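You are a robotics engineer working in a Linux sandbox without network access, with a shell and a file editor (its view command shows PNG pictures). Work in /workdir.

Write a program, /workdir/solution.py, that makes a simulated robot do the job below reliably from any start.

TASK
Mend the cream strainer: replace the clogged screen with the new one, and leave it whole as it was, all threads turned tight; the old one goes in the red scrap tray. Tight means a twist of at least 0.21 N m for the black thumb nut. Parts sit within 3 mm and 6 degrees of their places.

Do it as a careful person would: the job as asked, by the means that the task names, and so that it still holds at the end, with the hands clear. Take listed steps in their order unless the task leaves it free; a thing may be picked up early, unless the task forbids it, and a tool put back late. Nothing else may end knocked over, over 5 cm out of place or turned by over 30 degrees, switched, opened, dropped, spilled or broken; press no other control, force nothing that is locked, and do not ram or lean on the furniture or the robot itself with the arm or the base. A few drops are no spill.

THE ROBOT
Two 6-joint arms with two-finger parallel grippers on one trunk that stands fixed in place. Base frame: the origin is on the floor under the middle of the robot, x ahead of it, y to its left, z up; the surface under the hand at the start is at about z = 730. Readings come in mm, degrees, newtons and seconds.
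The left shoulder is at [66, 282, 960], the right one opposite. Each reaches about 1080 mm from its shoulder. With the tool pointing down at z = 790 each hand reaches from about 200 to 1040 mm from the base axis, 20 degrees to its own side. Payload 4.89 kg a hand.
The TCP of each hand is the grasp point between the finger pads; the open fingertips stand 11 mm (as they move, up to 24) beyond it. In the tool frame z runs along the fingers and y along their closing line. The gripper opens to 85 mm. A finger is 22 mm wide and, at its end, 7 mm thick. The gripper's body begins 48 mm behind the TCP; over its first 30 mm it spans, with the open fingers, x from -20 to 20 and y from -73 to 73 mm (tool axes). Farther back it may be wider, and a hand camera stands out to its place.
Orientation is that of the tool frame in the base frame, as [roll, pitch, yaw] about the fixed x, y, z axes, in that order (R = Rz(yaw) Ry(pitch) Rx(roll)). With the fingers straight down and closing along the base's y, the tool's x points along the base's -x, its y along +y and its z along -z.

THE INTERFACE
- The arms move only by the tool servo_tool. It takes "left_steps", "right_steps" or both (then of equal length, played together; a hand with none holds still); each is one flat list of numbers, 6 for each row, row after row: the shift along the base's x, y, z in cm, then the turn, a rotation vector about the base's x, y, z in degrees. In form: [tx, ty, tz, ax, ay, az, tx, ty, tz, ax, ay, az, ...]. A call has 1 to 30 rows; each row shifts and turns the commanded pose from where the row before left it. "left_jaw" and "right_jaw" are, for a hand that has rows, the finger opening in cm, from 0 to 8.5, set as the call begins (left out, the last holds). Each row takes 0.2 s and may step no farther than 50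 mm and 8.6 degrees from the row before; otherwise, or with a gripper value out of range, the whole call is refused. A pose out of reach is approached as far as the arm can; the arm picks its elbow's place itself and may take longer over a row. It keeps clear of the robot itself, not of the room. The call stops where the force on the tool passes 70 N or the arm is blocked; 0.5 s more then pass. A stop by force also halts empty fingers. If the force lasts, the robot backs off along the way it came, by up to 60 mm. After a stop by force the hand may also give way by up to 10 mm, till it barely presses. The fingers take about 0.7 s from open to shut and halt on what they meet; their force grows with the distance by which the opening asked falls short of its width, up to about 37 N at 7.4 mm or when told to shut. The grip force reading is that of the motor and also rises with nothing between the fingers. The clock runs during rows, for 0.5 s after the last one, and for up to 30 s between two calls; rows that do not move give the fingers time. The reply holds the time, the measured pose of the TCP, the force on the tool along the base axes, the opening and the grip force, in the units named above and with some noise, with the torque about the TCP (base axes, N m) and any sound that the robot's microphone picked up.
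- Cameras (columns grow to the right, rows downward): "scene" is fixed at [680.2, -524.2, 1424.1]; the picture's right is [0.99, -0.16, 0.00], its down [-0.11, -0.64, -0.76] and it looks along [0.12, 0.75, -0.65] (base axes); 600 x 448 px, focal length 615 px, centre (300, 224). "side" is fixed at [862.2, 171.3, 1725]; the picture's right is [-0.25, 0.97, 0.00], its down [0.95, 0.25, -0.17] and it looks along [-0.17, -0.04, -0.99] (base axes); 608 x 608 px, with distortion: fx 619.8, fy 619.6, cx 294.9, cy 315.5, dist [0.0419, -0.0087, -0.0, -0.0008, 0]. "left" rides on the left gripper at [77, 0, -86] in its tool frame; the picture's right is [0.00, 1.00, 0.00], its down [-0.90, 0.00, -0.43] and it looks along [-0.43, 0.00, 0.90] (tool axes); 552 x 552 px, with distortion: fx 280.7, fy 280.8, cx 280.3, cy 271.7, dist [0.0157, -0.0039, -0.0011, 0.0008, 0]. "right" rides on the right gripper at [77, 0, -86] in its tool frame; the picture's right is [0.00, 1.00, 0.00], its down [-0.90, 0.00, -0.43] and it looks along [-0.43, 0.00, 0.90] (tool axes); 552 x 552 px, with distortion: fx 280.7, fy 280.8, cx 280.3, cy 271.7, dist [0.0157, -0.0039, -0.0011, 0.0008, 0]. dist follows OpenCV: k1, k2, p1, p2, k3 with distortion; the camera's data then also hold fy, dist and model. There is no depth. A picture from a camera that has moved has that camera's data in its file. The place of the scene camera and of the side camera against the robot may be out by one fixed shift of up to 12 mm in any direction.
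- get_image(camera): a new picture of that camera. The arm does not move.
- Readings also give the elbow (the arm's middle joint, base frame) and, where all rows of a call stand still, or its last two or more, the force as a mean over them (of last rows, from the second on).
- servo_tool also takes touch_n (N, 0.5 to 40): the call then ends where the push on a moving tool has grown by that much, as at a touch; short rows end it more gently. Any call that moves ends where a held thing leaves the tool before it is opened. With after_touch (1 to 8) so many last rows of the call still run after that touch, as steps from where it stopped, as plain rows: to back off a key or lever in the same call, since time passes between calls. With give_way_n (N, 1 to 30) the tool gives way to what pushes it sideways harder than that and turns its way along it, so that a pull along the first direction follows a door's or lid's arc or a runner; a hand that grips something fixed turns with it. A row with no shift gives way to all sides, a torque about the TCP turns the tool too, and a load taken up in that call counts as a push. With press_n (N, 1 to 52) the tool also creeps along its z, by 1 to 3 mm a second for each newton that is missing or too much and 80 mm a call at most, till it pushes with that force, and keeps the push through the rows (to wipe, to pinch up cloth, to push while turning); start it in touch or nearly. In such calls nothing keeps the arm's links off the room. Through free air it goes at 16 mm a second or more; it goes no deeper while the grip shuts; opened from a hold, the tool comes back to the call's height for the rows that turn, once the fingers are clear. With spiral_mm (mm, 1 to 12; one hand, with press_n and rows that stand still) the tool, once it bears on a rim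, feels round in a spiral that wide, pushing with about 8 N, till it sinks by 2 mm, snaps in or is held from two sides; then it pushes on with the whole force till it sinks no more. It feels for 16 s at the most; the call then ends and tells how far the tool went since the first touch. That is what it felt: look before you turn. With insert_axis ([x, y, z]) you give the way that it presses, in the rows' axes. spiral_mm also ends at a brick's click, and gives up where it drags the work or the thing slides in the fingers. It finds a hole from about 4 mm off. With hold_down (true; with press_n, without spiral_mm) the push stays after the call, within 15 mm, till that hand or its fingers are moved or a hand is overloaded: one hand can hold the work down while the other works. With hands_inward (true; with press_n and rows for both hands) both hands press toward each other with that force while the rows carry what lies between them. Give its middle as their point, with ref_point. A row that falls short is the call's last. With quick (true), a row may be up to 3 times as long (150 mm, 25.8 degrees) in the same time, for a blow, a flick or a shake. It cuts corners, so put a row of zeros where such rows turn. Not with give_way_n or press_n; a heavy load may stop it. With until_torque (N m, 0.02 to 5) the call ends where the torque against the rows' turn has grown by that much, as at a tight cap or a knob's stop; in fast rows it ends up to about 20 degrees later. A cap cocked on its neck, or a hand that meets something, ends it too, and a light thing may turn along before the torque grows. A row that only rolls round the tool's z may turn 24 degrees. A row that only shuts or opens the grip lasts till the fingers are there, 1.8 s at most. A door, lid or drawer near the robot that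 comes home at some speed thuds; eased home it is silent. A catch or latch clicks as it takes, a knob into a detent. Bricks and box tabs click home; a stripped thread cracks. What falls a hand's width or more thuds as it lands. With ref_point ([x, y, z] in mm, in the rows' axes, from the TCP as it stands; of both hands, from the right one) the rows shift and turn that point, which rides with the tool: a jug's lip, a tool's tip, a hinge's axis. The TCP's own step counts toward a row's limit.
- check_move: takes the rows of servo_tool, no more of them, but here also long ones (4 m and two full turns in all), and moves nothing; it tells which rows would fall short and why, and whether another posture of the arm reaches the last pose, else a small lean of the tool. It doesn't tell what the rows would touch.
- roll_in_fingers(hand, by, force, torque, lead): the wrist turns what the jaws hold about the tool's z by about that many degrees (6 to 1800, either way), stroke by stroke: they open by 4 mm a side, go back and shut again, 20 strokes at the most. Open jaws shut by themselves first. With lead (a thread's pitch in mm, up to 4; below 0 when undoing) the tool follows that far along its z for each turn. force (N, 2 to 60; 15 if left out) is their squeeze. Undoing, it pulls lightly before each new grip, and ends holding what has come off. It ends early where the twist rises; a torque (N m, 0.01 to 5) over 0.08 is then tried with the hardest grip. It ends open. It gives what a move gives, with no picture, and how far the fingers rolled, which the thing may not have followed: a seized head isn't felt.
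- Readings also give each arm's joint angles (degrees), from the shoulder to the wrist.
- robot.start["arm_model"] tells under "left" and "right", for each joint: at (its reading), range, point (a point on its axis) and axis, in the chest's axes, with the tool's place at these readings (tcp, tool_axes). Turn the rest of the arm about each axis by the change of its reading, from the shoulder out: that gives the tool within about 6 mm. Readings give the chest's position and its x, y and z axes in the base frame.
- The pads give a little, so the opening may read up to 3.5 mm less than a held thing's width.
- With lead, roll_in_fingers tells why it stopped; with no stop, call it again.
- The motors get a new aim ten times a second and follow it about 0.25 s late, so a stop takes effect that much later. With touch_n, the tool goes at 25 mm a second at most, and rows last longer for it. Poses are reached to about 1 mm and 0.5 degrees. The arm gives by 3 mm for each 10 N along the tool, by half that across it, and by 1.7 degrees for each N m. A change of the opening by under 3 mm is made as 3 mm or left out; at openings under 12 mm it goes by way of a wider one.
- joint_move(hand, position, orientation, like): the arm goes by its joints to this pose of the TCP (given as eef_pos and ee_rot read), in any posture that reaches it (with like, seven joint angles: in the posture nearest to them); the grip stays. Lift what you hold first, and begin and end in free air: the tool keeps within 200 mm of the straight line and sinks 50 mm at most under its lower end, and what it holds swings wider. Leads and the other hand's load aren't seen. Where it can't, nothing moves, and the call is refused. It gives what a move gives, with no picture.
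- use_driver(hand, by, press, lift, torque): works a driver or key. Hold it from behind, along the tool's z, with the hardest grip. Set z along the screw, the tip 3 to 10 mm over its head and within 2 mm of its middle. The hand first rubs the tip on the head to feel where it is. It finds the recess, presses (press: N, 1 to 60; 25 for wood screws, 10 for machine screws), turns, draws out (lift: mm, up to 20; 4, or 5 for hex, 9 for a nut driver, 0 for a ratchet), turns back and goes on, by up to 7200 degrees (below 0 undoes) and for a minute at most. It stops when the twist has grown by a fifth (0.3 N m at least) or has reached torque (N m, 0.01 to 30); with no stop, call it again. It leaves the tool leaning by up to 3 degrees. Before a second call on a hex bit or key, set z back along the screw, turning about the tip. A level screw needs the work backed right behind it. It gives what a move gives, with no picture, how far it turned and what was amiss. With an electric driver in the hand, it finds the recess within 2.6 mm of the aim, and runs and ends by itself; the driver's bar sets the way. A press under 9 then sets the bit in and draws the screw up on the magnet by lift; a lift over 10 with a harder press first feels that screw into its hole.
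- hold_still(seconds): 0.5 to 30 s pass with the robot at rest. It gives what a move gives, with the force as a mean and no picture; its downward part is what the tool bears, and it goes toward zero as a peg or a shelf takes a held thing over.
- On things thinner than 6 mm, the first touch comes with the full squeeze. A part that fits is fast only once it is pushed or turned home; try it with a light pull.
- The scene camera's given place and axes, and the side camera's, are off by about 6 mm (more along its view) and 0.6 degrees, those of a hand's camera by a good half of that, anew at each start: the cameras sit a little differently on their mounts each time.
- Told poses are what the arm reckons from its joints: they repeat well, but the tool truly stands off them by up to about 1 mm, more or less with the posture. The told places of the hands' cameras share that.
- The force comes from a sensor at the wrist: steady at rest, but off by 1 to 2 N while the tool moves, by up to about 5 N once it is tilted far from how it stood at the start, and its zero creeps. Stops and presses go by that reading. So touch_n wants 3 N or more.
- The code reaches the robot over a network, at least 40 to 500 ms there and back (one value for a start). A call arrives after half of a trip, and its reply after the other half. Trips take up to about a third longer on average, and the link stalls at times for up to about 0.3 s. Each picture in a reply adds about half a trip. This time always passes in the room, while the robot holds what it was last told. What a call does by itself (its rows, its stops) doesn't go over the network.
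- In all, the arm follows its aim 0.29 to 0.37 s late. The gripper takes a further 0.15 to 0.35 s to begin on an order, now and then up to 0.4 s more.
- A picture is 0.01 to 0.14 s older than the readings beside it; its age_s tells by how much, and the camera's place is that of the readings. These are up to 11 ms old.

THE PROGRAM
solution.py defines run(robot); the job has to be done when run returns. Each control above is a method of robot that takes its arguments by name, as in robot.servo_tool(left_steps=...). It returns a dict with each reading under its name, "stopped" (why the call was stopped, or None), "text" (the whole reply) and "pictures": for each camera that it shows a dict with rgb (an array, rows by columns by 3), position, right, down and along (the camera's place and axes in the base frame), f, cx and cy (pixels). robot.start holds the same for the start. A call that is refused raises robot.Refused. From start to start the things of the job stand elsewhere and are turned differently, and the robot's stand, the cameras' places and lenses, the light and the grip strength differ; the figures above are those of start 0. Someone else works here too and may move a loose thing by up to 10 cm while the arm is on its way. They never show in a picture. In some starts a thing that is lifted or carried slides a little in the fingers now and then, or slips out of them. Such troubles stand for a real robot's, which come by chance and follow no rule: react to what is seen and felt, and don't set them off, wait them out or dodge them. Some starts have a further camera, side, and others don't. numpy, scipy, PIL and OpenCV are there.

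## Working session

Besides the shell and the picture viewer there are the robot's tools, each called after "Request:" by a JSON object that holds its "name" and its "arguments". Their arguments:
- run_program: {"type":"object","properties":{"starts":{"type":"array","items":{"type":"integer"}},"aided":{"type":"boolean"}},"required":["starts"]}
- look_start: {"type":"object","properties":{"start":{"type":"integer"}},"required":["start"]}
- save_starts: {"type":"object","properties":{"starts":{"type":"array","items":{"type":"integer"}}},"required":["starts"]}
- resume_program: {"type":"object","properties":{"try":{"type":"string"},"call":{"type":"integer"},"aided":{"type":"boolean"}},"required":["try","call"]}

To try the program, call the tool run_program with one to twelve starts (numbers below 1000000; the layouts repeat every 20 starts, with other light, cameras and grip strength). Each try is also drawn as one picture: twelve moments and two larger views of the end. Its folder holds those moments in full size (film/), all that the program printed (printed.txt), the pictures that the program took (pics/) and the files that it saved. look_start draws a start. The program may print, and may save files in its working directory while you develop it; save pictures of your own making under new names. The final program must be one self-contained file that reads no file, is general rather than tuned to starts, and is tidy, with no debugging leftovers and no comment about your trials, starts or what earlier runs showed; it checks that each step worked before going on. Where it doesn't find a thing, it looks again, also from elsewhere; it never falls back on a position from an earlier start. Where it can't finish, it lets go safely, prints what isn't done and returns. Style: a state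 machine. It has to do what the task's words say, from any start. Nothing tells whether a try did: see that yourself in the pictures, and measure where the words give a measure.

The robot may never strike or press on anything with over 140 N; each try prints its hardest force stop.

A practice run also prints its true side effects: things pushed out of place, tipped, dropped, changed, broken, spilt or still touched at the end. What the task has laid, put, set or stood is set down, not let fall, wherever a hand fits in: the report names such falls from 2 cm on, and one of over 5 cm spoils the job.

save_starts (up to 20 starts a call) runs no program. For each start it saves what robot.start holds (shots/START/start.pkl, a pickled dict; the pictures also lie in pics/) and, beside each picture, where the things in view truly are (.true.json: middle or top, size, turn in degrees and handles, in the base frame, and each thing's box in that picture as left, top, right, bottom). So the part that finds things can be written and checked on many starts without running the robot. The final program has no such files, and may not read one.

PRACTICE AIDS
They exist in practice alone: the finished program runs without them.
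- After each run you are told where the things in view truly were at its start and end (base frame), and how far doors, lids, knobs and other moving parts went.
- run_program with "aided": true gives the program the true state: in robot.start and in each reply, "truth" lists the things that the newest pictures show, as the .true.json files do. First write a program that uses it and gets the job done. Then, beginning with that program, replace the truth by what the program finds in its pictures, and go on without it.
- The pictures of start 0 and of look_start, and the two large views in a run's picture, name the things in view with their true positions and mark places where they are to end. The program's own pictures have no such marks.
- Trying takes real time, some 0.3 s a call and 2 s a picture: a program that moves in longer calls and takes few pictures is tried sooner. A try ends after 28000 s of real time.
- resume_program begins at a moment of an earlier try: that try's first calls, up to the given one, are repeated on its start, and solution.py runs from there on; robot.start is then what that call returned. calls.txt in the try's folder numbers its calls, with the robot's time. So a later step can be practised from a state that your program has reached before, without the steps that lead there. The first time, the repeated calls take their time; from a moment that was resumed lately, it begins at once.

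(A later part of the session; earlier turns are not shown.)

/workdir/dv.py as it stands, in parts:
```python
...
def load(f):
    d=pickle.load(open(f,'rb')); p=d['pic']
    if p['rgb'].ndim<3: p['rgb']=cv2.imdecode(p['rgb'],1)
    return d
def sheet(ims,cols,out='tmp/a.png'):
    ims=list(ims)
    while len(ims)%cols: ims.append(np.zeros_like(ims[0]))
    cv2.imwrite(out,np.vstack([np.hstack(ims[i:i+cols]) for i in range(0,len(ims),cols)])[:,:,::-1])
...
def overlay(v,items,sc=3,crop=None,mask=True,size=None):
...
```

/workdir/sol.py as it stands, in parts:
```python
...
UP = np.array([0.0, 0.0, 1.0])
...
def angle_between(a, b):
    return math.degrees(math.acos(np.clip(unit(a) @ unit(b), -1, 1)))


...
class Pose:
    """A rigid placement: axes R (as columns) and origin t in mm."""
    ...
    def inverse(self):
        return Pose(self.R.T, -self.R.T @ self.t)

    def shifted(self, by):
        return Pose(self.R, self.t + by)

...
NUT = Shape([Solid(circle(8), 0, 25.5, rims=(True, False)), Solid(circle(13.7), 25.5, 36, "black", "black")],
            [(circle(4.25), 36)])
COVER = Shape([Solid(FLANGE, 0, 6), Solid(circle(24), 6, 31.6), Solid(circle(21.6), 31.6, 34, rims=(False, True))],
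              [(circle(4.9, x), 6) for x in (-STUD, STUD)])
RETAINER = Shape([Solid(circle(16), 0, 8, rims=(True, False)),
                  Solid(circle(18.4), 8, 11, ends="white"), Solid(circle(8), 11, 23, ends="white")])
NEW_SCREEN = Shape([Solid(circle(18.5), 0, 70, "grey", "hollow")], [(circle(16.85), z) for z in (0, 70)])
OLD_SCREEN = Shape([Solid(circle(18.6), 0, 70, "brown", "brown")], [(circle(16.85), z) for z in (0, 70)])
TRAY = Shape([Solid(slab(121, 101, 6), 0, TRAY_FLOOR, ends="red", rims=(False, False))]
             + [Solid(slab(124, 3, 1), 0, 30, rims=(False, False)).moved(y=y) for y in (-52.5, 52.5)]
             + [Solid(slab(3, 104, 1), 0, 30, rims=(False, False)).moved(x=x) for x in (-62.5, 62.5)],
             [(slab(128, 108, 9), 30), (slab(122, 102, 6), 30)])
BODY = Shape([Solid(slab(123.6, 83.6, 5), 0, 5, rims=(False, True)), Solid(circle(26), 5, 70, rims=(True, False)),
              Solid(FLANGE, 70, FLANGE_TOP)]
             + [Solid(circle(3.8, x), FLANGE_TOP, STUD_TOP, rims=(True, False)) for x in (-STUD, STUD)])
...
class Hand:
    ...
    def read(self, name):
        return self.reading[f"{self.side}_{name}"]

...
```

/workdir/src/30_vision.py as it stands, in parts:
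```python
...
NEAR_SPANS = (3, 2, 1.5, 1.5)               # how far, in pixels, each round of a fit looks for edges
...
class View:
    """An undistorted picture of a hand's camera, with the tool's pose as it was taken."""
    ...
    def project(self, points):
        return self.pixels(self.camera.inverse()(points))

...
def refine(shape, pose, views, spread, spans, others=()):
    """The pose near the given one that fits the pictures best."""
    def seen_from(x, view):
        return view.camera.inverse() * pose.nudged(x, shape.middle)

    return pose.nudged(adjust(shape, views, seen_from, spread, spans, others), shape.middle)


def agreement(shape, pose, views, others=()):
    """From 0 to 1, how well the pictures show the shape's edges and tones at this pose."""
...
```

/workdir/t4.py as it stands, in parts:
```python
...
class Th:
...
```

```bash
cd /workdir && grep -n "STATE FIT_NEW" -A62 runs/010_start12/log.txt | head -75 | cut -c1-230
cat > t6.py <<'E'
from dv import *
import sys
def vw(d):
    v=View(d['pic'],Pose(*d['tool']),Pose(*d['mount']),d['opening'],d['colour']); return v
SH={'first thumb nut':NUT,'second thumb nut':NUT,'cover':COVER,'retainer':RETAINER,'new screen':NEW_SCREEN,'clogged screen':OLD_SCREEN,'scrap tray':TRAY,'strainer':BODY}
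if __name__=='__main__':
    ims=[]
    for n in map(int,sys.argv[2].split(',')):
        d=load(f'{sys.argv[1]}/v{n:03d}.pkl'); v=vw(d)
        nm=sys.argv[3] if len(sys.argv)>3 else d['load']
        ims.append(overlay(v,[(SH[nm],Pose(*d['things'][nm]))],sc=2,size=260))
    sheet(ims,3)
E
python3 t6.py runs/010_start12 35,36,37,38,39,41 "new screen"
```

```text
197: 427.2 STATE FIT_NEW_SCREEN
198- 430.7   193 r 11 [-259.2, -224.6, 151.1, -0.0, 0.4, 0.0]  -> [450.0, -419.9, 1050.0] [179.8, -0.1, 180.0] F [0.8, 0.4, 0.5] Mz 0.0 o 85.2 j7 -20.3  
199- 433.5   194 l 10 [112.8, -245.0, -183.1, 0.2, -0.1, -30.0] {'left_jaw': 5.1} -> [563.3, 176.4, 867.0] [-179.9, 0.0, 150.4] F [0.7, -0.3, -0.2] Mz 0.01 o 51.3 j7 -17.7  
200- 433.5 CONFIRM 33 new screen [0.8, 0.8] ERR [-0.4, -0.1, -0.7] tilt 0/0 yaw 1.3/-166.0
201- 435.5   196 l 4 [-0.7, -0.5, -39.0, 0.1, -0.0, -0.4]  -> [562.1, 175.7, 828.3] [-179.9, 0.1, 149.9] F [1.5, 0.2, 1.9] Mz 0.0 o 51.3 j7 -18.1  
202- 435.5 CONFIRM 34 new screen [0.8, 0.79] ERR [-0.2, -0.0, -0.7] tilt 0/0 yaw 1.3/-166.0
203- 437.6   198 l 5 [0.7, 0.3, -17.5, 0.1, 0.0, 0.1] {'touch_n': 5} -> [563.0, 176.4, 810.5] [179.7, 0.0, 149.9] F [1.3, 0.0, 0.9] Mz 0.02 o 51.3 j7 -18.0  
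204- 437.6 CONFIRM 35 new screen [0.81, 0.81] ERR [-0.1, -0.1, -0.7] tilt 0/0 yaw 1.3/-166.0
205- 439.2   200 l 2 [-0.1, -0.3, 0.2, -0.2, 0.1, 0.1]  -> [563.1, 176.4, 810.6] [179.6, 0.0, 149.9] F [1.4, 0.0, 0.6] Mz 0.01 o 51.3 j7 -18.0  
206- 440.4   201 l 2 [-0.1, -0.3, 0.1, -0.2, 0.1, 0.1]  -> [562.7, 175.5, 810.6] [-179.9, 0.1, 149.9] F [1.3, 0.7, 0.5] Mz 0.01 o 51.3 j7 -18.1  
207- 441.9   202 l 1 [0.0, 0.0, 0.0, 0.0, 0.0, 0.0] {'left_jaw': 2.5} -> [562.7, 175.5, 810.7] [-179.8, 0.1, 149.9] F [1.1, 0.2, 0.7] Mz 0.01 o 36.0 j7 -18.2  
208- 441.9 SIGHT 36 new screen [0.84, 0.81] in_hand [0.2, 0.0, 81.4] ERR [-0.1, -0.1, -0.7] tilt 0/0 yaw 1.3/-166.0
209- 443.5   204 l 2 [0.0, 0.0, 6.0, 0.0, 0.0, 0.0] {'touch_n': 12} -> [562.7, 175.5, 816.8] [-179.9, 0.1, 149.9] F [0.8, 0.5, 0.2] Mz -0.02 o 36.0 j7 -18.1  
210- 445.9   205 l 7 [0.0, 0.0, 106.9, 0.0, 0.0, 0.0]  -> [563.2, 175.5, 923.5] [-179.9, 0.1, 149.9] F [1.0, 0.0, -0.6] Mz -0.02 o 36.0 j7 -18.2  
211- 450.1   206 l 17 [86.9, -170.9, 0.2, -0.0, 0.1, -61.5]  -> [648.9, 4.1, 923.8] [-179.7, -0.1, 88.6] F [0.7, 0.6, -0.6] Mz 0.0 o 35.7 j7 -66.9  
212- 451.8   207 l 4 [1.2, 0.5, -25.1, -0.2, -0.1, 0.0]  -> [650.1, 4.7, 898.3] [-179.7, -0.1, 88.7] F [0.3, 0.4, 0.4] Mz 0.02 o 35.7 j7 -66.9  
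213- 451.8 SIGHT 37 new screen [0.62, 0.85] in_hand [4.4, -0.2, 84.0] ERR [-0.4, 2.8, 1.3] tilt 2/0 yaw -59.9/134.0
214- 453.3   209 l 2 [0.0, -1.1, -1.9, -2.4, -0.2, -0.1]  -> [650.9, 3.6, 897.1] [179.9, 2.4, 88.6] F [0.6, 0.0, -0.1] Mz -0.01 o 35.7 j7 -67.6  
215- 454.4   210 l 2 [-0.5, -0.0, -0.4, 0.1, 0.1, -0.0]  -> [649.9, 4.0, 896.4] [179.9, 2.3, 88.6] F [0.7, -0.4, 0.5] Mz -0.02 o 35.7 j7 -67.6  
216- 455.9   211 l 27 [0.0, 0.0, -66.0, 0.0, 0.0, 0.0] {'touch_n': 5} -> [650.0, 4.0, 892.9] [179.9, 2.4, 88.6] F [0.9, -1.0, 1.8] Mz 0.01 o 35.7 j7 -67.6 row 4 (left hand): the force on the tool changed by as much 
217- 457.1   212 l 2 [-0.1, 0.0, 3.5, 0.1, -0.0, -0.0]  -> [649.8, 3.9, 895.9] [179.9, 2.3, 88.6] F [1.2, -0.5, -0.1] Mz -0.02 o 35.7 j7 -67.6  
218- 457.1 SIGHT 38 new screen [0.69, 0.69] in_hand [6.7, -0.1, 82.8] ERR [-0.2, 4.5, 1.9] tilt 1/2 yaw -60.0/134.0
219- 458.7   214 l 2 [0.2, 0.2, -0.4, -0.7, 0.2, -0.0]  -> [649.9, 4.2, 895.6] [-179.8, 3.1, 88.7] F [1.5, -0.6, -0.2] Mz -0.01 o 35.7 j7 -67.9  
220- 460.1   215 l 27 [0.0, 0.0, -66.0, 0.0, 0.0, 0.0] {'touch_n': 5} -> [649.9, 4.5, 892.8] [-179.8, 3.1, 88.7] F [1.3, 0.0, 2.4] Mz 0.01 o 35.7 j7 -67.9 row 4 (left hand): the force on the tool changed by as much 
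221- 461.3   216 l 2 [0.0, -0.3, 2.8, 0.0, 0.0, 0.0]  -> [649.4, 3.6, 895.5] [-179.8, 3.1, 88.7] F [0.8, -0.8, 0.2] Mz -0.01 o 35.7 j7 -67.8  
222- 461.3 SIGHT 39 new screen [0.67, 0.67] in_hand [8.9, -0.5, 81.4] ERR [-0.1, 6.2, 3.7] tilt 1/3 yaw -59.9/134.0
223- 462.9   218 l 2 [0.7, -2.5, -1.3, -1.5, -0.3, -0.1]  -> [650.6, 1.5, 894.2] [-180.0, 4.4, 88.5] F [0.4, 0.0, 0.6] Mz 0.03 o 35.7 j7 -68.1  
224- 464.1   219 l 2 [-0.3, -0.3, 0.0, -0.1, -0.1, 0.1]  -> [650.6, 1.5, 894.3] [-180.0, 4.4, 88.5] F [0.4, -0.2, 0.8] Mz 0.01 o 35.7 j7 -68.1  
225- 465.3   220 l 2 [-0.3, -0.3, -0.0, -0.1, -0.1, 0.1]  -> [650.6, 0.1, 894.1] [-180.0, 4.4, 88.5] F [0.9, 0.6, 0.7] Mz 0.0 o 35.7 j7 -68.1  
226- 466.6   221 l 27 [0.0, 0.0, -66.0, 0.0, 0.0, 0.0] {'touch_n': 5} -> [650.4, 0.3, 892.9] [179.9, 4.4, 88.5] F [1.1, 0.0, 1.3] Mz -0.01 o 35.7 j7 -68.1 row 3 (left hand): the force on the tool changed by as much 
227- 467.8   222 l 2 [0.2, -0.2, 1.2, 0.0, 0.1, -0.0]  -> [650.4, 0.2, 894.1] [-180.0, 4.4, 88.5] F [1.3, -0.3, 0.0] Mz 0.0 o 35.7 j7 -68.1  
228- 467.8 SIGHT 40 new screen [0.6, 0.65] in_hand [15.5, -0.9, 79.6] ERR [-1.2, 9.4, 4.4] tilt 5/4 yaw -60.0/133.0
229- 469.5   224 l 3 [1.1, 2.5, -0.7, -5.3, -0.2, 0.1]  -> [652.0, 2.8, 893.8] [179.6, 10.2, 88.5] F [0.7, 0.0, 0.1] Mz -0.01 o 35.7 j7 -69.9  
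230- 470.7   225 l 2 [-0.3, -0.1, -0.3, 0.3, 0.1, 0.0]  -> [651.1, 2.6, 893.5] [179.6, 10.2, 88.5] F [0.8, 0.3, 0.4] Mz -0.02 o 35.7 j7 -69.9  
231- 471.9   226 l 2 [0.2, 0.1, -0.1, 0.3, 0.1, 0.0]  -> [651.2, 2.6, 893.4] [179.9, 9.4, 88.5] F [2.0, -0.2, 0.3] Mz -0.03 o 35.7 j7 -69.7  
232- 473.1   227 l 27 [0.0, 0.0, -66.0, 0.0, 0.0, 0.0] {'touch_n': 5} -> [651.3, 2.6, 893.2] [179.9, 9.5, 88.5] F [1.4, 0.1, 1.4] Mz -0.02 o 35.7 j7 -69.7 row 3 (left hand): the force on the tool changed by as much 
233- 474.3   228 l 2 [-0.1, 0.0, 0.2, 0.1, -0.0, 0.0]  -> [651.3, 2.6, 893.2] [179.9, 9.4, 88.5] F [1.6, 0.1, 0.8] Mz -0.02 o 35.7 j7 -69.7  
234- 474.3 SIGHT 41 new screen [0.55, 0.61] in_hand [20.1, -1.8, 76.1] ERR [-0.9, 13.7, 6.8] tilt 2/9 yaw -60.2/134.0
235- 475.8   230 l 2 [-1.9, -2.4, -2.3, -2.2, -0.5, 0.2]  -> [649.9, 1.4, 893.1] [179.3, 11.3, 88.9] F [2.1, 2.7, 4.4] Mz -0.07 o 35.7 j7 -69.5  
236- 477.0   231 l 2 [-0.3, -0.7, -1.3, -0.2, 0.0, -0.2]  -> [650.1, 0.8, 893.3] [179.3, 11.5, 88.4] F [1.9, 3.6, 7.9] Mz -0.04 o 35.7 j7 -70.0  
237- 478.2   232 l 2 [-0.4, -0.3, -1.5, -0.1, 0.0, 0.1]  -> [650.1, 1.0, 893.3] [179.2, 11.7, 88.3] F [2.7, 2.9, 11.2] Mz -0.06 o 35.7 j7 -70.1  
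238- 479.4   233 l 27 [0.0, 0.0, -66.0, 0.0, 0.0, 0.0] {'touch_n': 5} -> [650.3, 0.2, 893.0] [179.3, 11.8, 88.4] F [1.3, 0.2, 2.1] Mz -0.02 o 35.7 j7 -70.1 row 3 (left hand): the force on the tool changed by as much 
239- 480.6   234 l 2 [-0.2, 0.8, 0.3, 0.1, -0.1, -0.1]  -> [649.3, 0.3, 893.0] [179.4, 11.8, 88.4] F [0.7, 0.0, 0.5] Mz -0.01 o 35.7 j7 -70.1  
240- 480.6 SIGHT 42 new screen [0.43, 0.58] in_hand [26.3, -0.6, 72.1] ERR [0.5, 17.3, 8.0] tilt 3/10 yaw -60.0/134.0
241- 482.1   236 l 2 [0.6, -0.0, -4.8, -3.3, 0.4, 0.1]  -> [649.4, 1.4, 892.6] [179.3, 14.9, 88.8] F [1.1, 2.5, 8.1] Mz -0.04 o 35.7 j7 -70.5  
242- 483.3   237 l 2 [0.3, -0.7, -2.6, -0.1, 0.2, -0.2]  -> [649.7, 0.1, 892.5] [179.4, 15.2, 88.4] F [-1.0, 2.6, 14.3] Mz -0.01 o 35.7 j7 -70.9  
243- 484.5   238 l 2 [0.1, 0.1, -2.6, 0.1, 0.2, 0.0]  -> [649.8, 0.1, 892.4] [179.5, 15.3, 88.4] F [-2.6, 3.0, 18.5] Mz -0.02 o 35.7 j7 -71.0  
244- 486.0   239 l 27 [0.0, 0.0, -66.0, 0.0, 0.0, 0.0] {'touch_n': 5} -> [649.5, -0.6, 887.6] [179.9, 15.1, 88.5] F [0.7, 0.1, 0.5] Mz -0.01 o 35.7 j7 -70.8 row 4 (left hand): the force on the tool changed by as much 
245- 487.2   240 l 2 [0.3, 0.7, 4.8, -0.2, -0.4, 0.0]  -> [650.1, 0.3, 893.5] [179.3, 15.2, 88.4] F [0.9, -0.6, 0.4] Mz -0.02 o 35.7 j7 -70.9  
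246- 487.2 SIGHT 43 new screen [0.29, 0.52] in_hand [32.1, -1.2, 67.7] ERR [-0.2, 18.9, 4.6] tilt 6/9 yaw -59.9/134.0
247- 489.0   242 l 3 [0.3, -3.4, -5.9, -6.0, 0.5, 0.0]  -> [649.9, -2.7, 888.0] [179.9, 21.3, 88.6] F [0.7, 0.1, 0.7] Mz -0.01 o 35.7 j7 -72.1  
248- 490.1   243 l 2 [0.3, -0.3, -0.2, 0.1, -0.2, 0.0]  -> [650.9, -3.0, 888.1] [180.0, 21.3, 88.6] F [0.4, 0.7, 0.9] Mz -0.02 o 35.7 j7 -72.1  
249- 491.3   244 l 2 [-0.3, -0.1, -0.3, 0.1, -0.2, 0.0]  -> [650.6, -2.8, 888.1] [179.5, 21.5, 88.4] F [-0.2, 1.1, 3.6] Mz -0.04 o 35.7 j7 -72.2  
250- 492.6   245 l 27 [0.0, 0.0, -66.0, 0.0, 0.0, 0.0] {'touch_n': 5} -> [650.4, -2.8, 888.0] [179.4, 21.4, 88.4] F [1.0, 0.8, 1.5] Mz -0.03 o 35.7 j7 -72.1 row 3 (left hand): the force on the tool changed by as much 
251- 493.8   246 l 2 [0.2, 0.0, 0.1, -0.1, 0.1, -0.0]  -> [650.4, -2.9, 888.1] [179.4, 21.4, 88.4] F [0.7, 1.2, 0.6] Mz -0.02 o 35.7 j7 -72.1  
252- 493.8 SETBACK the new screen won't go home [0.29, 0.52] view 43 None
253- 493.8 STATE RECOVER
254- 495.2   247 l 3 [0.0, 0.0, 29.0, 0.0, 0.0, 0.0]  -> [650.3, -2.8, 917.3] [179.5, 21.4, 88.4] F [1.3, 0.0, -0.1] Mz -0.04 o 35.7 j7 -72.1  
255- 497.4   248 l 7 [-95.9, 95.0, -0.2, 0.2, 0.1, 0.0]  -> [554.7, 91.6, 917.1] [179.6, 20.9, 88.6] F [0.9, -0.7, -0.2] Mz -0.03 o 35.7 j7 -78.6  
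256- 499.4   249 l 6 [-0.3, 0.6, -73.1, -0.3, 0.0, -0.1]  -> [554.0, 92.2, 844.2] [179.4, 21.4, 88.4] F [0.3, 0.5, 0.8] Mz 0.01 o 35.7 j7 -78.9  
257- 502.1   250 l 9 [0.4, -0.0, -35.2, 0.2, 0.2, -0.0] {'touch_n': 5} -> [554.0, 91.9, 811.3] [180.0, 21.2, 88.6] F [0.7, -0.6, 1.6] Mz 0.0 o 35.7 j7 -78.8 row 9 (left hand): the force on the tool changed by as much 
258- 503.7   251 l 1 [0.0, 0.0, 0.0, 0.0, 0.0, 0.0] {'left_jaw': 5.0} -> [554.0, 91.9, 811.3] [180.0, 21.2, 88.6] F [0.6, -0.5, 0.8] Mz 0.0 o 49.5 j7 -78.8  
259- 503.7 DOWN [-0.4, -0.3, 7.3]
260: 503.7 STATE FIT_NEW_SCREEN
261- 505.3   252 l 4 [0.0, 0.0, 57.6, 0.0, 0.0, 0.0]  -> [554.1, 92.1, 868.7] [180.0, 21.2, 88.6] F [0.5, 0.0, 0.6] Mz -0.01 o 49.5 j7 -78.8  
262- 506.9   253 l 4 [-0.3, 5.5, 0.2, 21.2, -0.3, 1.4] {'left_jaw': 5.1} -> [553.2, 97.0, 869.0] [-179.9, 0.2, 90.1] F [0.6, 0.6, -0.1] Mz 0.0 o 49.5 j7 -70.0  
263- 506.9 SETBACK the new screen isn't where it was [0.08, 0.1] view 44 ERR [0.8, 28.6, -0.7] tilt 0/0 yaw -60.0/134.0
264- 506.9 STATE RECOVER
265- 509.3   255 l 6 [0.6, 0.6, 160.3, 0.2, -0.1, -0.1] {'left_jaw': 8.5} -> [553.7, 98.2, 1029.4] [179.9, -0.3, 90.1] F [-0.3, -0.1, -0.5] Mz -0.01 o 85.2 j7 -69.9  
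266- 512.9   257 l 13 [0.1, -0.6, -0.1, -0.3, -0.1, 89.9] {'left_jaw': 8.5} -> [554.2, 98.0, 1029.3] [179.7, 0.0, 179.5] F [0.3, -0.5, 0.3] Mz 0.0 o 85.2 j7 19.6  
267- 516.5   259 l 13 [-0.4, -0.4, -0.0, -0.2, -0.2, 90.5] {'left_jaw': 8.5} -> [554.3, 97.8, 1029.4] [-179.9, 0.3, -89.9] F [0.6, 0.3, -0.2] Mz 0.0 o 85.2 j7 110.3  
268- 516.5 PICK [45, 46, 47] new screen [0.73, 0.73, 0.72, 0.59, 0.54] [642.7, 47.7, 739.1] ERR [89.7, -21.3, -25.9] tilt 82/0 yaw 91.1/134.0
269- 547.3   261 l 6 [88.4, -50.1, -130.1, -0.3, 0.1, -0.1] {'left_jaw': 8.5} -> [642.5, 48.3, 898.9] [-179.9, -0.2, -89.9] F [0.6, -0.3, 0.3] Mz 0.0 o 85.2 j7 111.4  
270- 551.0   263 l 13 [0.2, -0.6, 0.4, 0.2, -0.1, -90.1] {'left_jaw': 8.5} -> [642.6, 48.5, 898.9] [-179.9, 0.1, 179.9] F [1.4, -0.1, 0.4] Mz 0.0 o 85.2 j7 21.2  
271- 554.6   265 l 13 [0.1, -0.8, 0.4, 0.1, -0.0, -89.9] {'left_jaw': 8.5} -> [642.5, 47.0, 899.6] [179.9, -0.1, 90.1] F [1.0, 0.6, 0.7] Mz 0.0 o 85.2 j7 -68.4  
```

View /workdir/tmp/a.png

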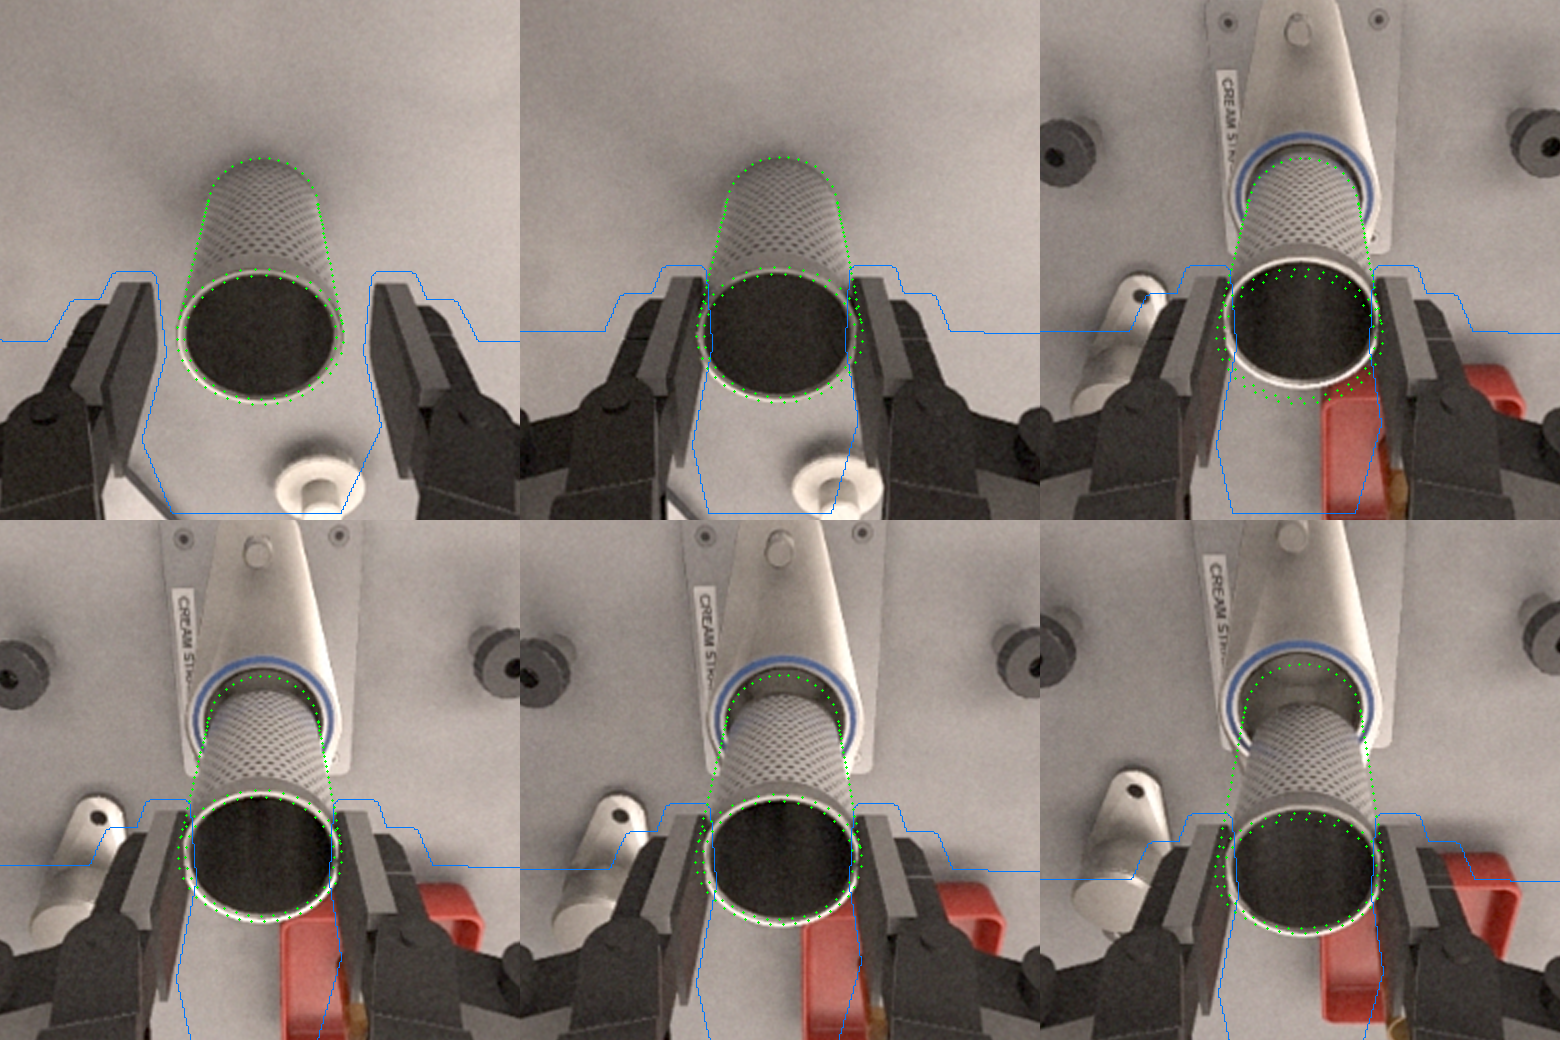

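```bash
cd /workdir && cat > t7.py <<'E'
from t6 import *
TN = {'first thumb nut': 'black thumb nut', 'second thumb nut': 'black thumb nut', 'cover': 'strainer cover', 'retainer': 'screen retainer','new screen': 'new screen', 'clogged screen': 'clogged screen','scrap tray':'red scrap tray'}
def truth(d,nm):
    ts=[t for t in d['truth'] if t['name']==TN[nm]]
    if not ts: return None
    m=Pose(*d['things'][nm])(SH[nm].middle)
    return min(ts,key=lambda t:np.linalg.norm(np.array(t['centre'])-m))
if __name__=='__main__':
  for r in sys.argv[1:]:
    print(r)
    for f in sorted(glob.glob(r+'/v*.pkl')):
        d=pickle.load(open(f,'rb'))
        if d['load'] and 'nut' not in d['load'] or d['load'] and int(f[-7:-4])<60:
            t=truth(d,d['load']); T=Pose(*d['tool'])
            if t: print(' ',f[-7:-4],d['load'],T.inverse()(np.array(t['centre'],float)).round(1),t['tilt'],round(T.tilt-180,1))
E
python3 t7.py runs/009_start3 runs/010_start12 | head -70; python3 -c "
from dv import *
d=load('runs/010_start12/v037.pkl'); print(d['truth'][0])"
```

```text
runs/009_start3
  016 first thumb nut [ 0.5 -0.2 23. ] 0 -0.1
  019 second thumb nut [ 0.1 -0.1 22.7] 0 -0.1
  022 cover [-0.  -0.5 18.3] 0 -0.3
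  025 retainer [-0.2 -0.2 26.4] 0 -0.1
  028 clogged screen [ 0.7  0.1 46.4] 0 -0.3
  029 clogged screen [ 1.1 -0.  46.8] 0 -0.2
  030 clogged screen [ 0.4 -0.  46. ] 0 -0.2
  036 new screen [-0.2 -0.2 47.1] 0 -0.1
  037 new screen [ 0.5 -0.5 47.3] 0 -0.0
  042 retainer [-0.4 -0.4 26.4] 0 -0.4
  043 retainer [-1.  -0.1 26.8] 0 -0.3
  048 cover [ 0.3 -0.2 18.6] 0 -0.1
  049 cover [-0.1  0.1 21.2] 0 -0.5
  054 first thumb nut [-0.5 -0.3 23. ] 0 -0.1
  055 first thumb nut [-0.4 -0.2 23.1] 1 -0.3
  059 second thumb nut [-0.2  0.4 22.6] 0 -0.3
runs/010_start12
  016 first thumb nut [-0.1 -0.8 21.3] 1 -0.5
  019 second thumb nut [ 0.3 -1.  21.3] 0 -0.2
  022 cover [-0.6 -0.8 17.2] 0 -0.3
  025 retainer [-1.5 -0.7 25.4] 0 -0.0
  028 clogged screen [-1.4  0.9 45.5] 0 -0.1
  029 clogged screen [-0.9  0.8 45.4] 1 -0.3
  030 clogged screen [-1.1  0.8 45.8] 0 -0.4
  036 new screen [ 0.2  0.7 45.9] 0 -0.2
  037 new screen [-0.1 -0.1 50.5] 0 -0.3
  038 new screen [ 0.2  0.1 50.2] 2 -2.4
  039 new screen [ 0.2 -0.6 50.9] 3 -3.2
  040 new screen [ 0.6  0.3 50.3] 4 -4.5
  041 new screen [ 0.4 -0.4 50.7] 9 -9.5
  042 new screen [ 1.5 -0.5 49.8] 10 -11.9
  043 new screen [ 2.3 -0.3 44.5] 9 -15.4
  062 new screen [ 0.2 -0.4 46. ] 0 -0.5
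  063 new screen [ 0.9 -0.8 45.9] 0 -0.6
  068 retainer [-0.5  0.1 25.6] 0 -0.1
  069 retainer [-0.7 -0.2 26.3] 0 -0.3
  074 cover [-0.5  0.4 17.5] 0 -0.1
  075 cover [ 0.2 -0.5 17.5] 0 -0.3
{'name': 'new screen', 'centre': [650.0, 5.0, 848.0], 'size': [37.0, 37.0, 70.0], 'yaw': 134.0, 'tilt': 0, 'foot_top_z': [813.0, 883.0]}
```

```bash
cd /workdir && cat > t8.py <<'E'
from t7 import *
from t4 import Th
def others(d,*skip): return [Th(SH[k],Pose(*p)) for k,p in d['things'].items() if k not in skip]
for r in sorted(glob.glob('runs/009*')+glob.glob('runs/010*')):
    print(r); L=open(r+'/log.txt').read()
    import re
    ns=[int(n) for n in re.findall(r'SIGHT (\d+)',L)]
    for n in ns:
        if n<33 or (r.endswith('12') and 38<=n<=43): continue
        d=load(f'{r}/v{n:03d}.pkl'); v=vw(d); nm=d['load']; sh=SH[nm]; held=Pose(*d['things'][nm]); o=others(d,nm)
        t=truth(d,nm); out=[]
        for extra in (0,4,8):
            h=held.shifted(UP*extra)
            fits=[refine(sh,h.shifted(-UP*s),[v],(.3,.3,1,.2,.2,.5),NEAR_SPANS,o) for s in range(0,15,2)]
            sc=[agreement(sh,f,[v],o) for f in fits]; i=int(np.argmax(sc)); 
            out.append(f'{held.t[2]-fits[i].t[2]:5.1f} ({sc[i]:.2f}/{max([s for s,f in zip(sc,fits) if abs(f.t[2]-fits[i].t[2])>2.5]+[0]):.2f})')
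        print(' ',n,nm[:9].ljust(9),'true',round(held(sh.middle)[2]-t['centre'][2],1) if t else None,*out)
E
python3 t8.py
```

```text
runs/009_start3
  36 new scree true 0.6   1.9 (0.93/0.56)   1.9 (0.93/0.60)   1.9 (0.93/0.60)
  37 new scree true 0.5   1.0 (0.84/0.57)   1.0 (0.84/0.68)   1.0 (0.84/0.68)
  42 retainer  true 0.1   0.2 (0.68/0.43)   0.2 (0.68/0.67)   0.2 (0.68/0.67)
  43 retainer  true 0.4  -0.2 (0.58/0.40)  -3.4 (0.61/0.58)  -3.4 (0.61/0.58)
  48 cover     true 0.6   0.2 (0.87/0.39)   0.2 (0.87/0.39)   0.2 (0.87/0.39)
  49 cover     true 2.8   2.3 (0.83/0.37)   2.3 (0.83/0.41)   2.3 (0.83/0.41)
  54 first thu true 0.6   0.3 (0.93/0.32)   0.3 (0.93/0.32)   0.3 (0.93/0.17)
  55 first thu true 1.0   0.6 (0.89/0.30)   0.6 (0.89/0.29)   0.6 (0.89/0.22)
  59 second th true 0.6   0.2 (0.89/0.33)   0.2 (0.89/0.33)   0.2 (0.89/0.22)
  60 second th true 0.2   0.3 (0.86/0.26)   0.3 (0.86/0.26)   0.3 (0.86/0.22)
runs/010_start0
  36 new scree true 0.2  -0.1 (0.90/0.60)  -0.1 (0.90/0.60)  -0.1 (0.90/0.60)
  37 new scree true 0.3   1.1 (0.88/0.52)   1.1 (0.88/0.61)   1.1 (0.88/0.61)
  42 retainer  true -0.3  -0.1 (0.69/0.37)  -0.1 (0.69/0.62)  -0.1 (0.69/0.62)
  43 retainer  true -0.0   0.5 (0.59/0.32)   0.5 (0.59/0.57)   0.5 (0.59/0.57)
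  48 cover     true 0.2  -0.0 (0.77/0.33)  -0.1 (0.77/0.33)  -0.1 (0.77/0.33)
  49 cover     true 0.5   0.2 (0.85/0.41)   0.2 (0.85/0.41)   0.2 (0.85/0.41)
  54 first thu true 0.2   0.2 (0.97/0.31)   0.2 (0.97/0.31)   0.2 (0.97/0.18)
  55 first thu true 0.7   0.8 (0.89/0.25)   0.8 (0.89/0.25)   0.8 (0.89/0.21)
  59 second th true 0.2   0.3 (0.78/0.26)   0.3 (0.78/0.26)   0.3 (0.78/0.20)
  60 second th true 0.2   0.2 (0.82/0.23)   0.2 (0.82/0.23)   0.2 (0.82/0.19)
runs/010_start1
  36 new scree true -2.4   0.1 (0.86/0.54)   0.1 (0.86/0.67)   0.1 (0.86/0.67)
  37 new scree true -2.2  -0.4 (0.84/0.54)  -0.4 (0.84/0.54)  -0.4 (0.84/0.54)
  42 retainer  true -0.0   0.5 (0.62/0.44)  -2.6 (0.69/0.62)  -2.6 (0.69/0.62)
  43 retainer  true 0.8   0.7 (0.50/0.43)  -2.5 (0.58/0.50)  -2.5 (0.58/0.50)
  48 cover     true 0.5  -0.0 (0.88/0.39)  -0.0 (0.88/0.39)  -0.0 (0.88/0.38)
  49 cover     true 0.3   0.3 (0.87/0.46)   0.2 (0.87/0.46)   0.2 (0.87/0.46)
  54 first thu true 0.5   0.4 (0.87/0.32)   0.4 (0.87/0.32)   0.4 (0.87/0.16)
  55 first thu true 0.9   0.4 (0.89/0.27)   0.4 (0.89/0.27)   0.4 (0.89/0.23)
  59 second th true 0.5   0.7 (0.86/0.30)   0.7 (0.86/0.28)   0.7 (0.86/0.28)
  60 second th true 0.8   0.4 (0.81/0.25)   0.4 (0.81/0.25)   0.4 (0.81/0.23)
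runs/010_start12
  36 new scree true -0.7  -0.5 (0.83/0.58)  -0.6 (0.84/0.58)  -0.6 (0.84/0.58)
  37 new scree true 3.9   4.5 (0.88/0.60)   4.5 (0.88/0.60)   4.5 (0.88/0.49)
  62 new scree true -0.7  -0.3 (0.91/0.60)  -0.3 (0.91/0.60)  -0.3 (0.91/0.60)
  63 new scree true -1.1  -0.3 (0.86/0.60)  -0.3 (0.86/0.60)  -0.3 (0.86/0.60)
  68 retainer  true -1.2   0.0 (0.61/0.40)   0.0 (0.61/0.60)   0.0 (0.61/0.60)
  69 retainer  true -0.3   0.1 (0.56/0.46)  -3.0 (0.62/0.56)  -3.0 (0.62/0.56)
  74 cover     true -0.7  -0.0 (0.84/0.49)  -0.0 (0.84/0.49)  -0.0 (0.84/0.49)
  75 cover     true -0.5   0.2 (0.83/0.44)   0.2 (0.83/0.44)   0.2 (0.83/0.44)
  80 first thu true -0.7   0.5 (0.80/0.38)   0.5 (0.80/0.38)   0.5 (0.80/0.36)
  81 first thu true -0.8   0.6 (0.87/0.32)   0.6 (0.87/0.29)   0.6 (0.87/0.29)
  85 second th true -0.7   0.8 (0.92/0.36)   0.8 (0.92/0.36)   0.8 (0.92/0.24)
  86 second th true -1.2   0.6 (0.83/0.35)   0.6 (0.83/0.35)   0.6 (0.83/0.29)
runs/010_start2
  36 new scree true 0.4   1.9 (0.84/0.50)  -0.6 (0.85/0.57)  -0.6 (0.85/0.57)
  37 new scree true 0.3   2.8 (0.80/0.56)   2.8 (0.80/0.64)   2.8 (0.80/0.64)
  42 retainer  true -0.1   0.1 (0.58/0.29)  -2.3 (0.68/0.56)  -2.3 (0.68/0.56)
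  43 retainer  true 0.8  -0.4 (0.53/0.32)  -3.4 (0.60/0.54)  -3.4 (0.60/0.54)
  48 cover     true 0.4   0.1 (0.82/0.39)   0.0 (0.82/0.39)   0.0 (0.82/0.39)
  49 cover     true 0.8   0.5 (0.85/0.43)   0.5 (0.85/0.43)   0.5 (0.85/0.43)
  54 first thu true 0.4   0.8 (0.81/0.36)   0.8 (0.81/0.35)   0.8 (0.81/0.24)
  55 first thu true 0.2   1.1 (0.86/0.30)   1.1 (0.86/0.30)   1.1 (0.86/0.26)
  59 second th true 0.4   1.0 (0.83/0.35)   1.0 (0.83/0.35)   1.0 (0.83/0.34)
  60 second th true 0.8   1.3 (0.85/0.32)   1.3 (0.85/0.31)   1.3 (0.85/0.31)
```

```bash
cd /workdir && grep -h "CONFIRM.*retainer" runs/010_start{12,1,2}/log.txt | cut -c1-100; cat > t9.py <<'E'
from t6 import *
ims=[]
for r,ns in (('010_start1',(23,24,39,43,44)),('010_start2',(23,24,39,43,44))):
    for n in ns:
        d=load(f'runs/{r}/v{n:03d}.pkl'); v=vw(d)
        ims.append(overlay(v,[(RETAINER,Pose(*d['things']['retainer']))],sc=3,size=120,mask=False))
sheet(ims,5)
E
python3 t9.py
```

```text
 367.6 CONFIRM 23 retainer [0.78, 0.78] ERR [-0.2, -1.2, -1.2] tilt 0/0 yaw 89.8/-90.0
 369.8 CONFIRM 24 retainer [0.71, 0.71] ERR [-0.2, -1.2, -1.2] tilt 0/0 yaw 89.8/-90.0
 651.0 CONFIRM 65 retainer [0.89, 0.89] ERR [-0.2, 0.2, -0.2] tilt 0/0 yaw 104.8/-75.0
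 653.6 CONFIRM 66 retainer [0.76, 0.76] ERR [-0.3, 0.5, -0.2] tilt 0/0 yaw 104.8/-75.0
 655.7 CONFIRM 67 retainer [0.68, 0.69] ERR [-0.3, 0.6, -0.2] tilt 0/0 yaw 104.8/-75.0
 672.2 CONFIRM 70 retainer [0.72, 0.72] ERR [0.1, 0.4, -1.2] tilt 0/0 yaw 89.8/-90.0
 410.4 CONFIRM 23 retainer [0.8, 0.8] ERR [0.5, -0.6, -0.0] tilt 0/0 yaw 90.0/-90.0
 413.2 CONFIRM 24 retainer [0.6, 0.6] ERR [0.7, -0.8, -0.0] tilt 0/0 yaw 90.0/-90.0
 512.3 CONFIRM 39 retainer [0.9, 0.9] ERR [1.0, -0.6, 1.0] tilt 0/0 yaw 75.0/-105.0
 515.5 CONFIRM 40 retainer [0.78, 0.78] ERR [0.8, -0.8, 1.0] tilt 0/0 yaw 75.0/-105.0
 518.4 CONFIRM 41 retainer [0.71, 0.71] ERR [0.6, -1.1, 1.0] tilt 0/0 yaw 75.0/-105.0
 540.0 CONFIRM 44 retainer [0.71, 0.73] ERR [0.4, -0.8, -0.0] tilt 0/0 yaw 89.9/-90.0
 363.4 CONFIRM 23 retainer [0.77, 0.79] ERR [0.2, -1.2, -0.1] tilt 0/0 yaw 90.1/-90.0
 365.6 CONFIRM 24 retainer [0.65, 0.66] ERR [0.3, -1.3, -0.1] tilt 0/0 yaw 90.1/-90.0
 451.6 CONFIRM 39 retainer [0.81, 0.81] ERR [0.6, 0.2, 0.9] tilt 0/0 yaw 75.1/-105.0
 454.1 CONFIRM 40 retainer [0.71, 0.67] ERR [0.3, 0.0, 0.9] tilt 0/0 yaw 75.1/-105.0
 456.4 CONFIRM 41 retainer [0.72, 0.73] ERR [-0.1, -0.3, 0.9] tilt 0/0 yaw 75.1/-105.0
 476.8 CONFIRM 44 retainer [0.79, 0.79] ERR [-0.4, -0.5, -0.1] tilt 0/0 yaw 89.9/-97.0
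```

View /workdir/tmp/a.png

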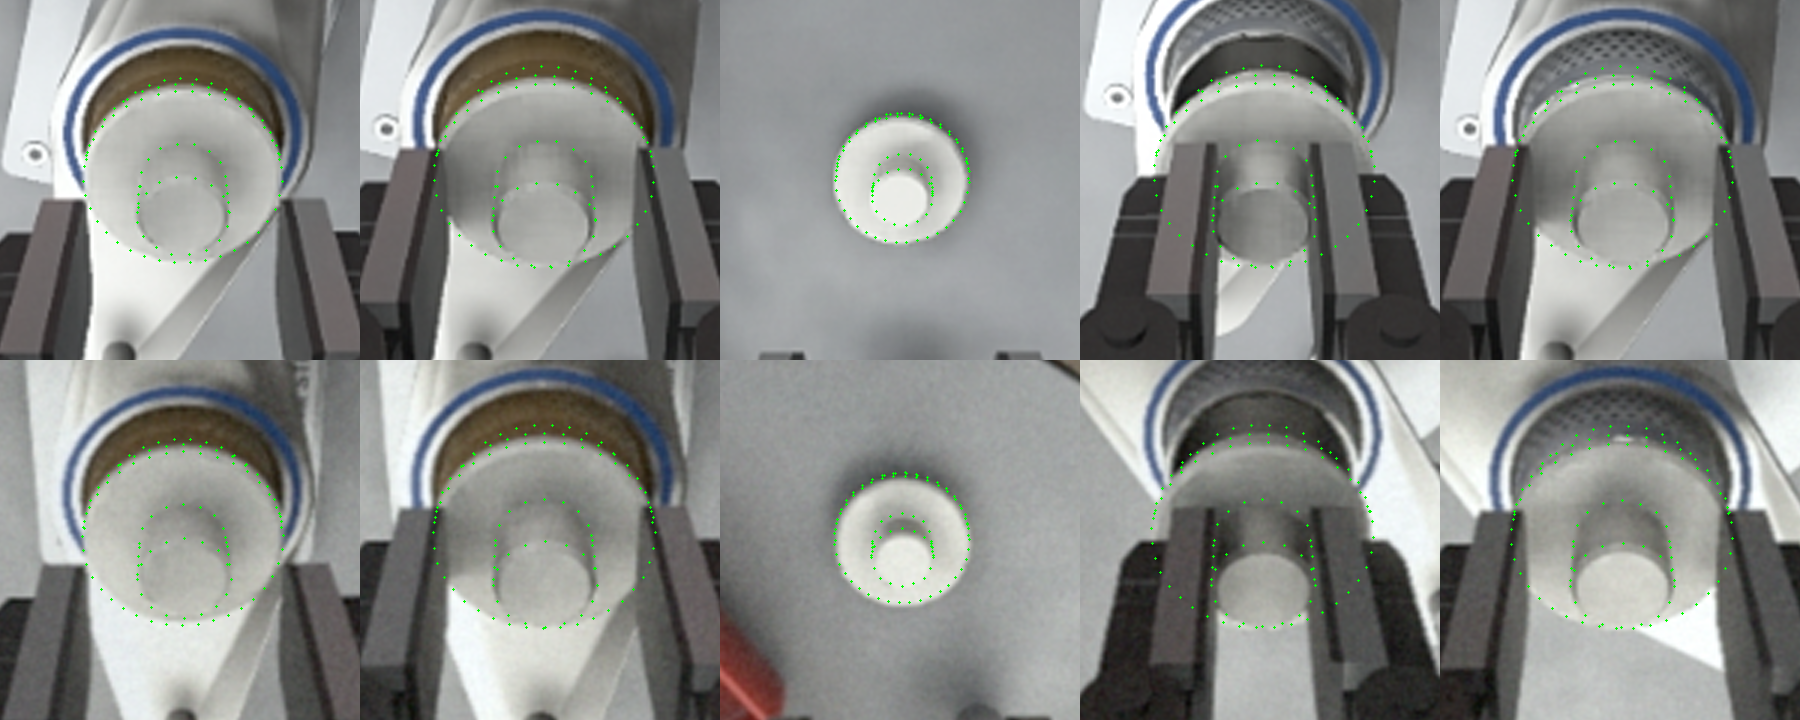

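```bash
cd /workdir && cat > t9.py <<'E'
from t6 import *
c=[]
for f in sorted(glob.glob('runs/0[01][09]_*/v0[2-6]?.pkl')):
    d=pickle.load(open(f,'rb'))
    if 'retainer' not in d['things'] or d['load']=='retainer': continue
    p=Pose(*d['things']['retainer'])
    if p.t[2]>740: continue
    cam=Pose(*d['tool'])*Pose(*d['mount']); q=cam.inverse()(p.t); u=q[:2]/q[2]*280+276
    if q[2]>0 and 40<u[0]<512 and 40<u[1]<330: c.append((angle_between(cam.t-p.t,UP),np.linalg.norm(q),f))
c.sort(key=lambda e:-e[0]+e[1]*.1); ims=[]
for a,dist,f in c[:10]:
    d=load(f); v=vw(d); print(round(a),round(dist),f)
    p=Pose(*d['things']['retainer']); u=v.project(p(RETAINER.middle)).astype(int)
    ims.append(cv2.resize(v.rgb[u[1]-36:u[1]+36,u[0]-36:u[0]+36].astype('uint8'),(360,360),interpolation=cv2.INTER_CUBIC))
sheet(ims,5)
E
python3 t9.py
```

```text
41 227 runs/010_start2/v036.pkl
41 227 runs/010_start2/v035.pkl
32 143 runs/010_start0/v041.pkl
32 146 runs/009_start3/v041.pkl
32 150 runs/010_start2/v041.pkl
32 152 runs/010_start1/v041.pkl
31 149 runs/010_start12/v067.pkl
36 213 runs/010_start12/v062.pkl
36 213 runs/010_start12/v061.pkl
38 239 runs/010_start2/v034.pkl
```

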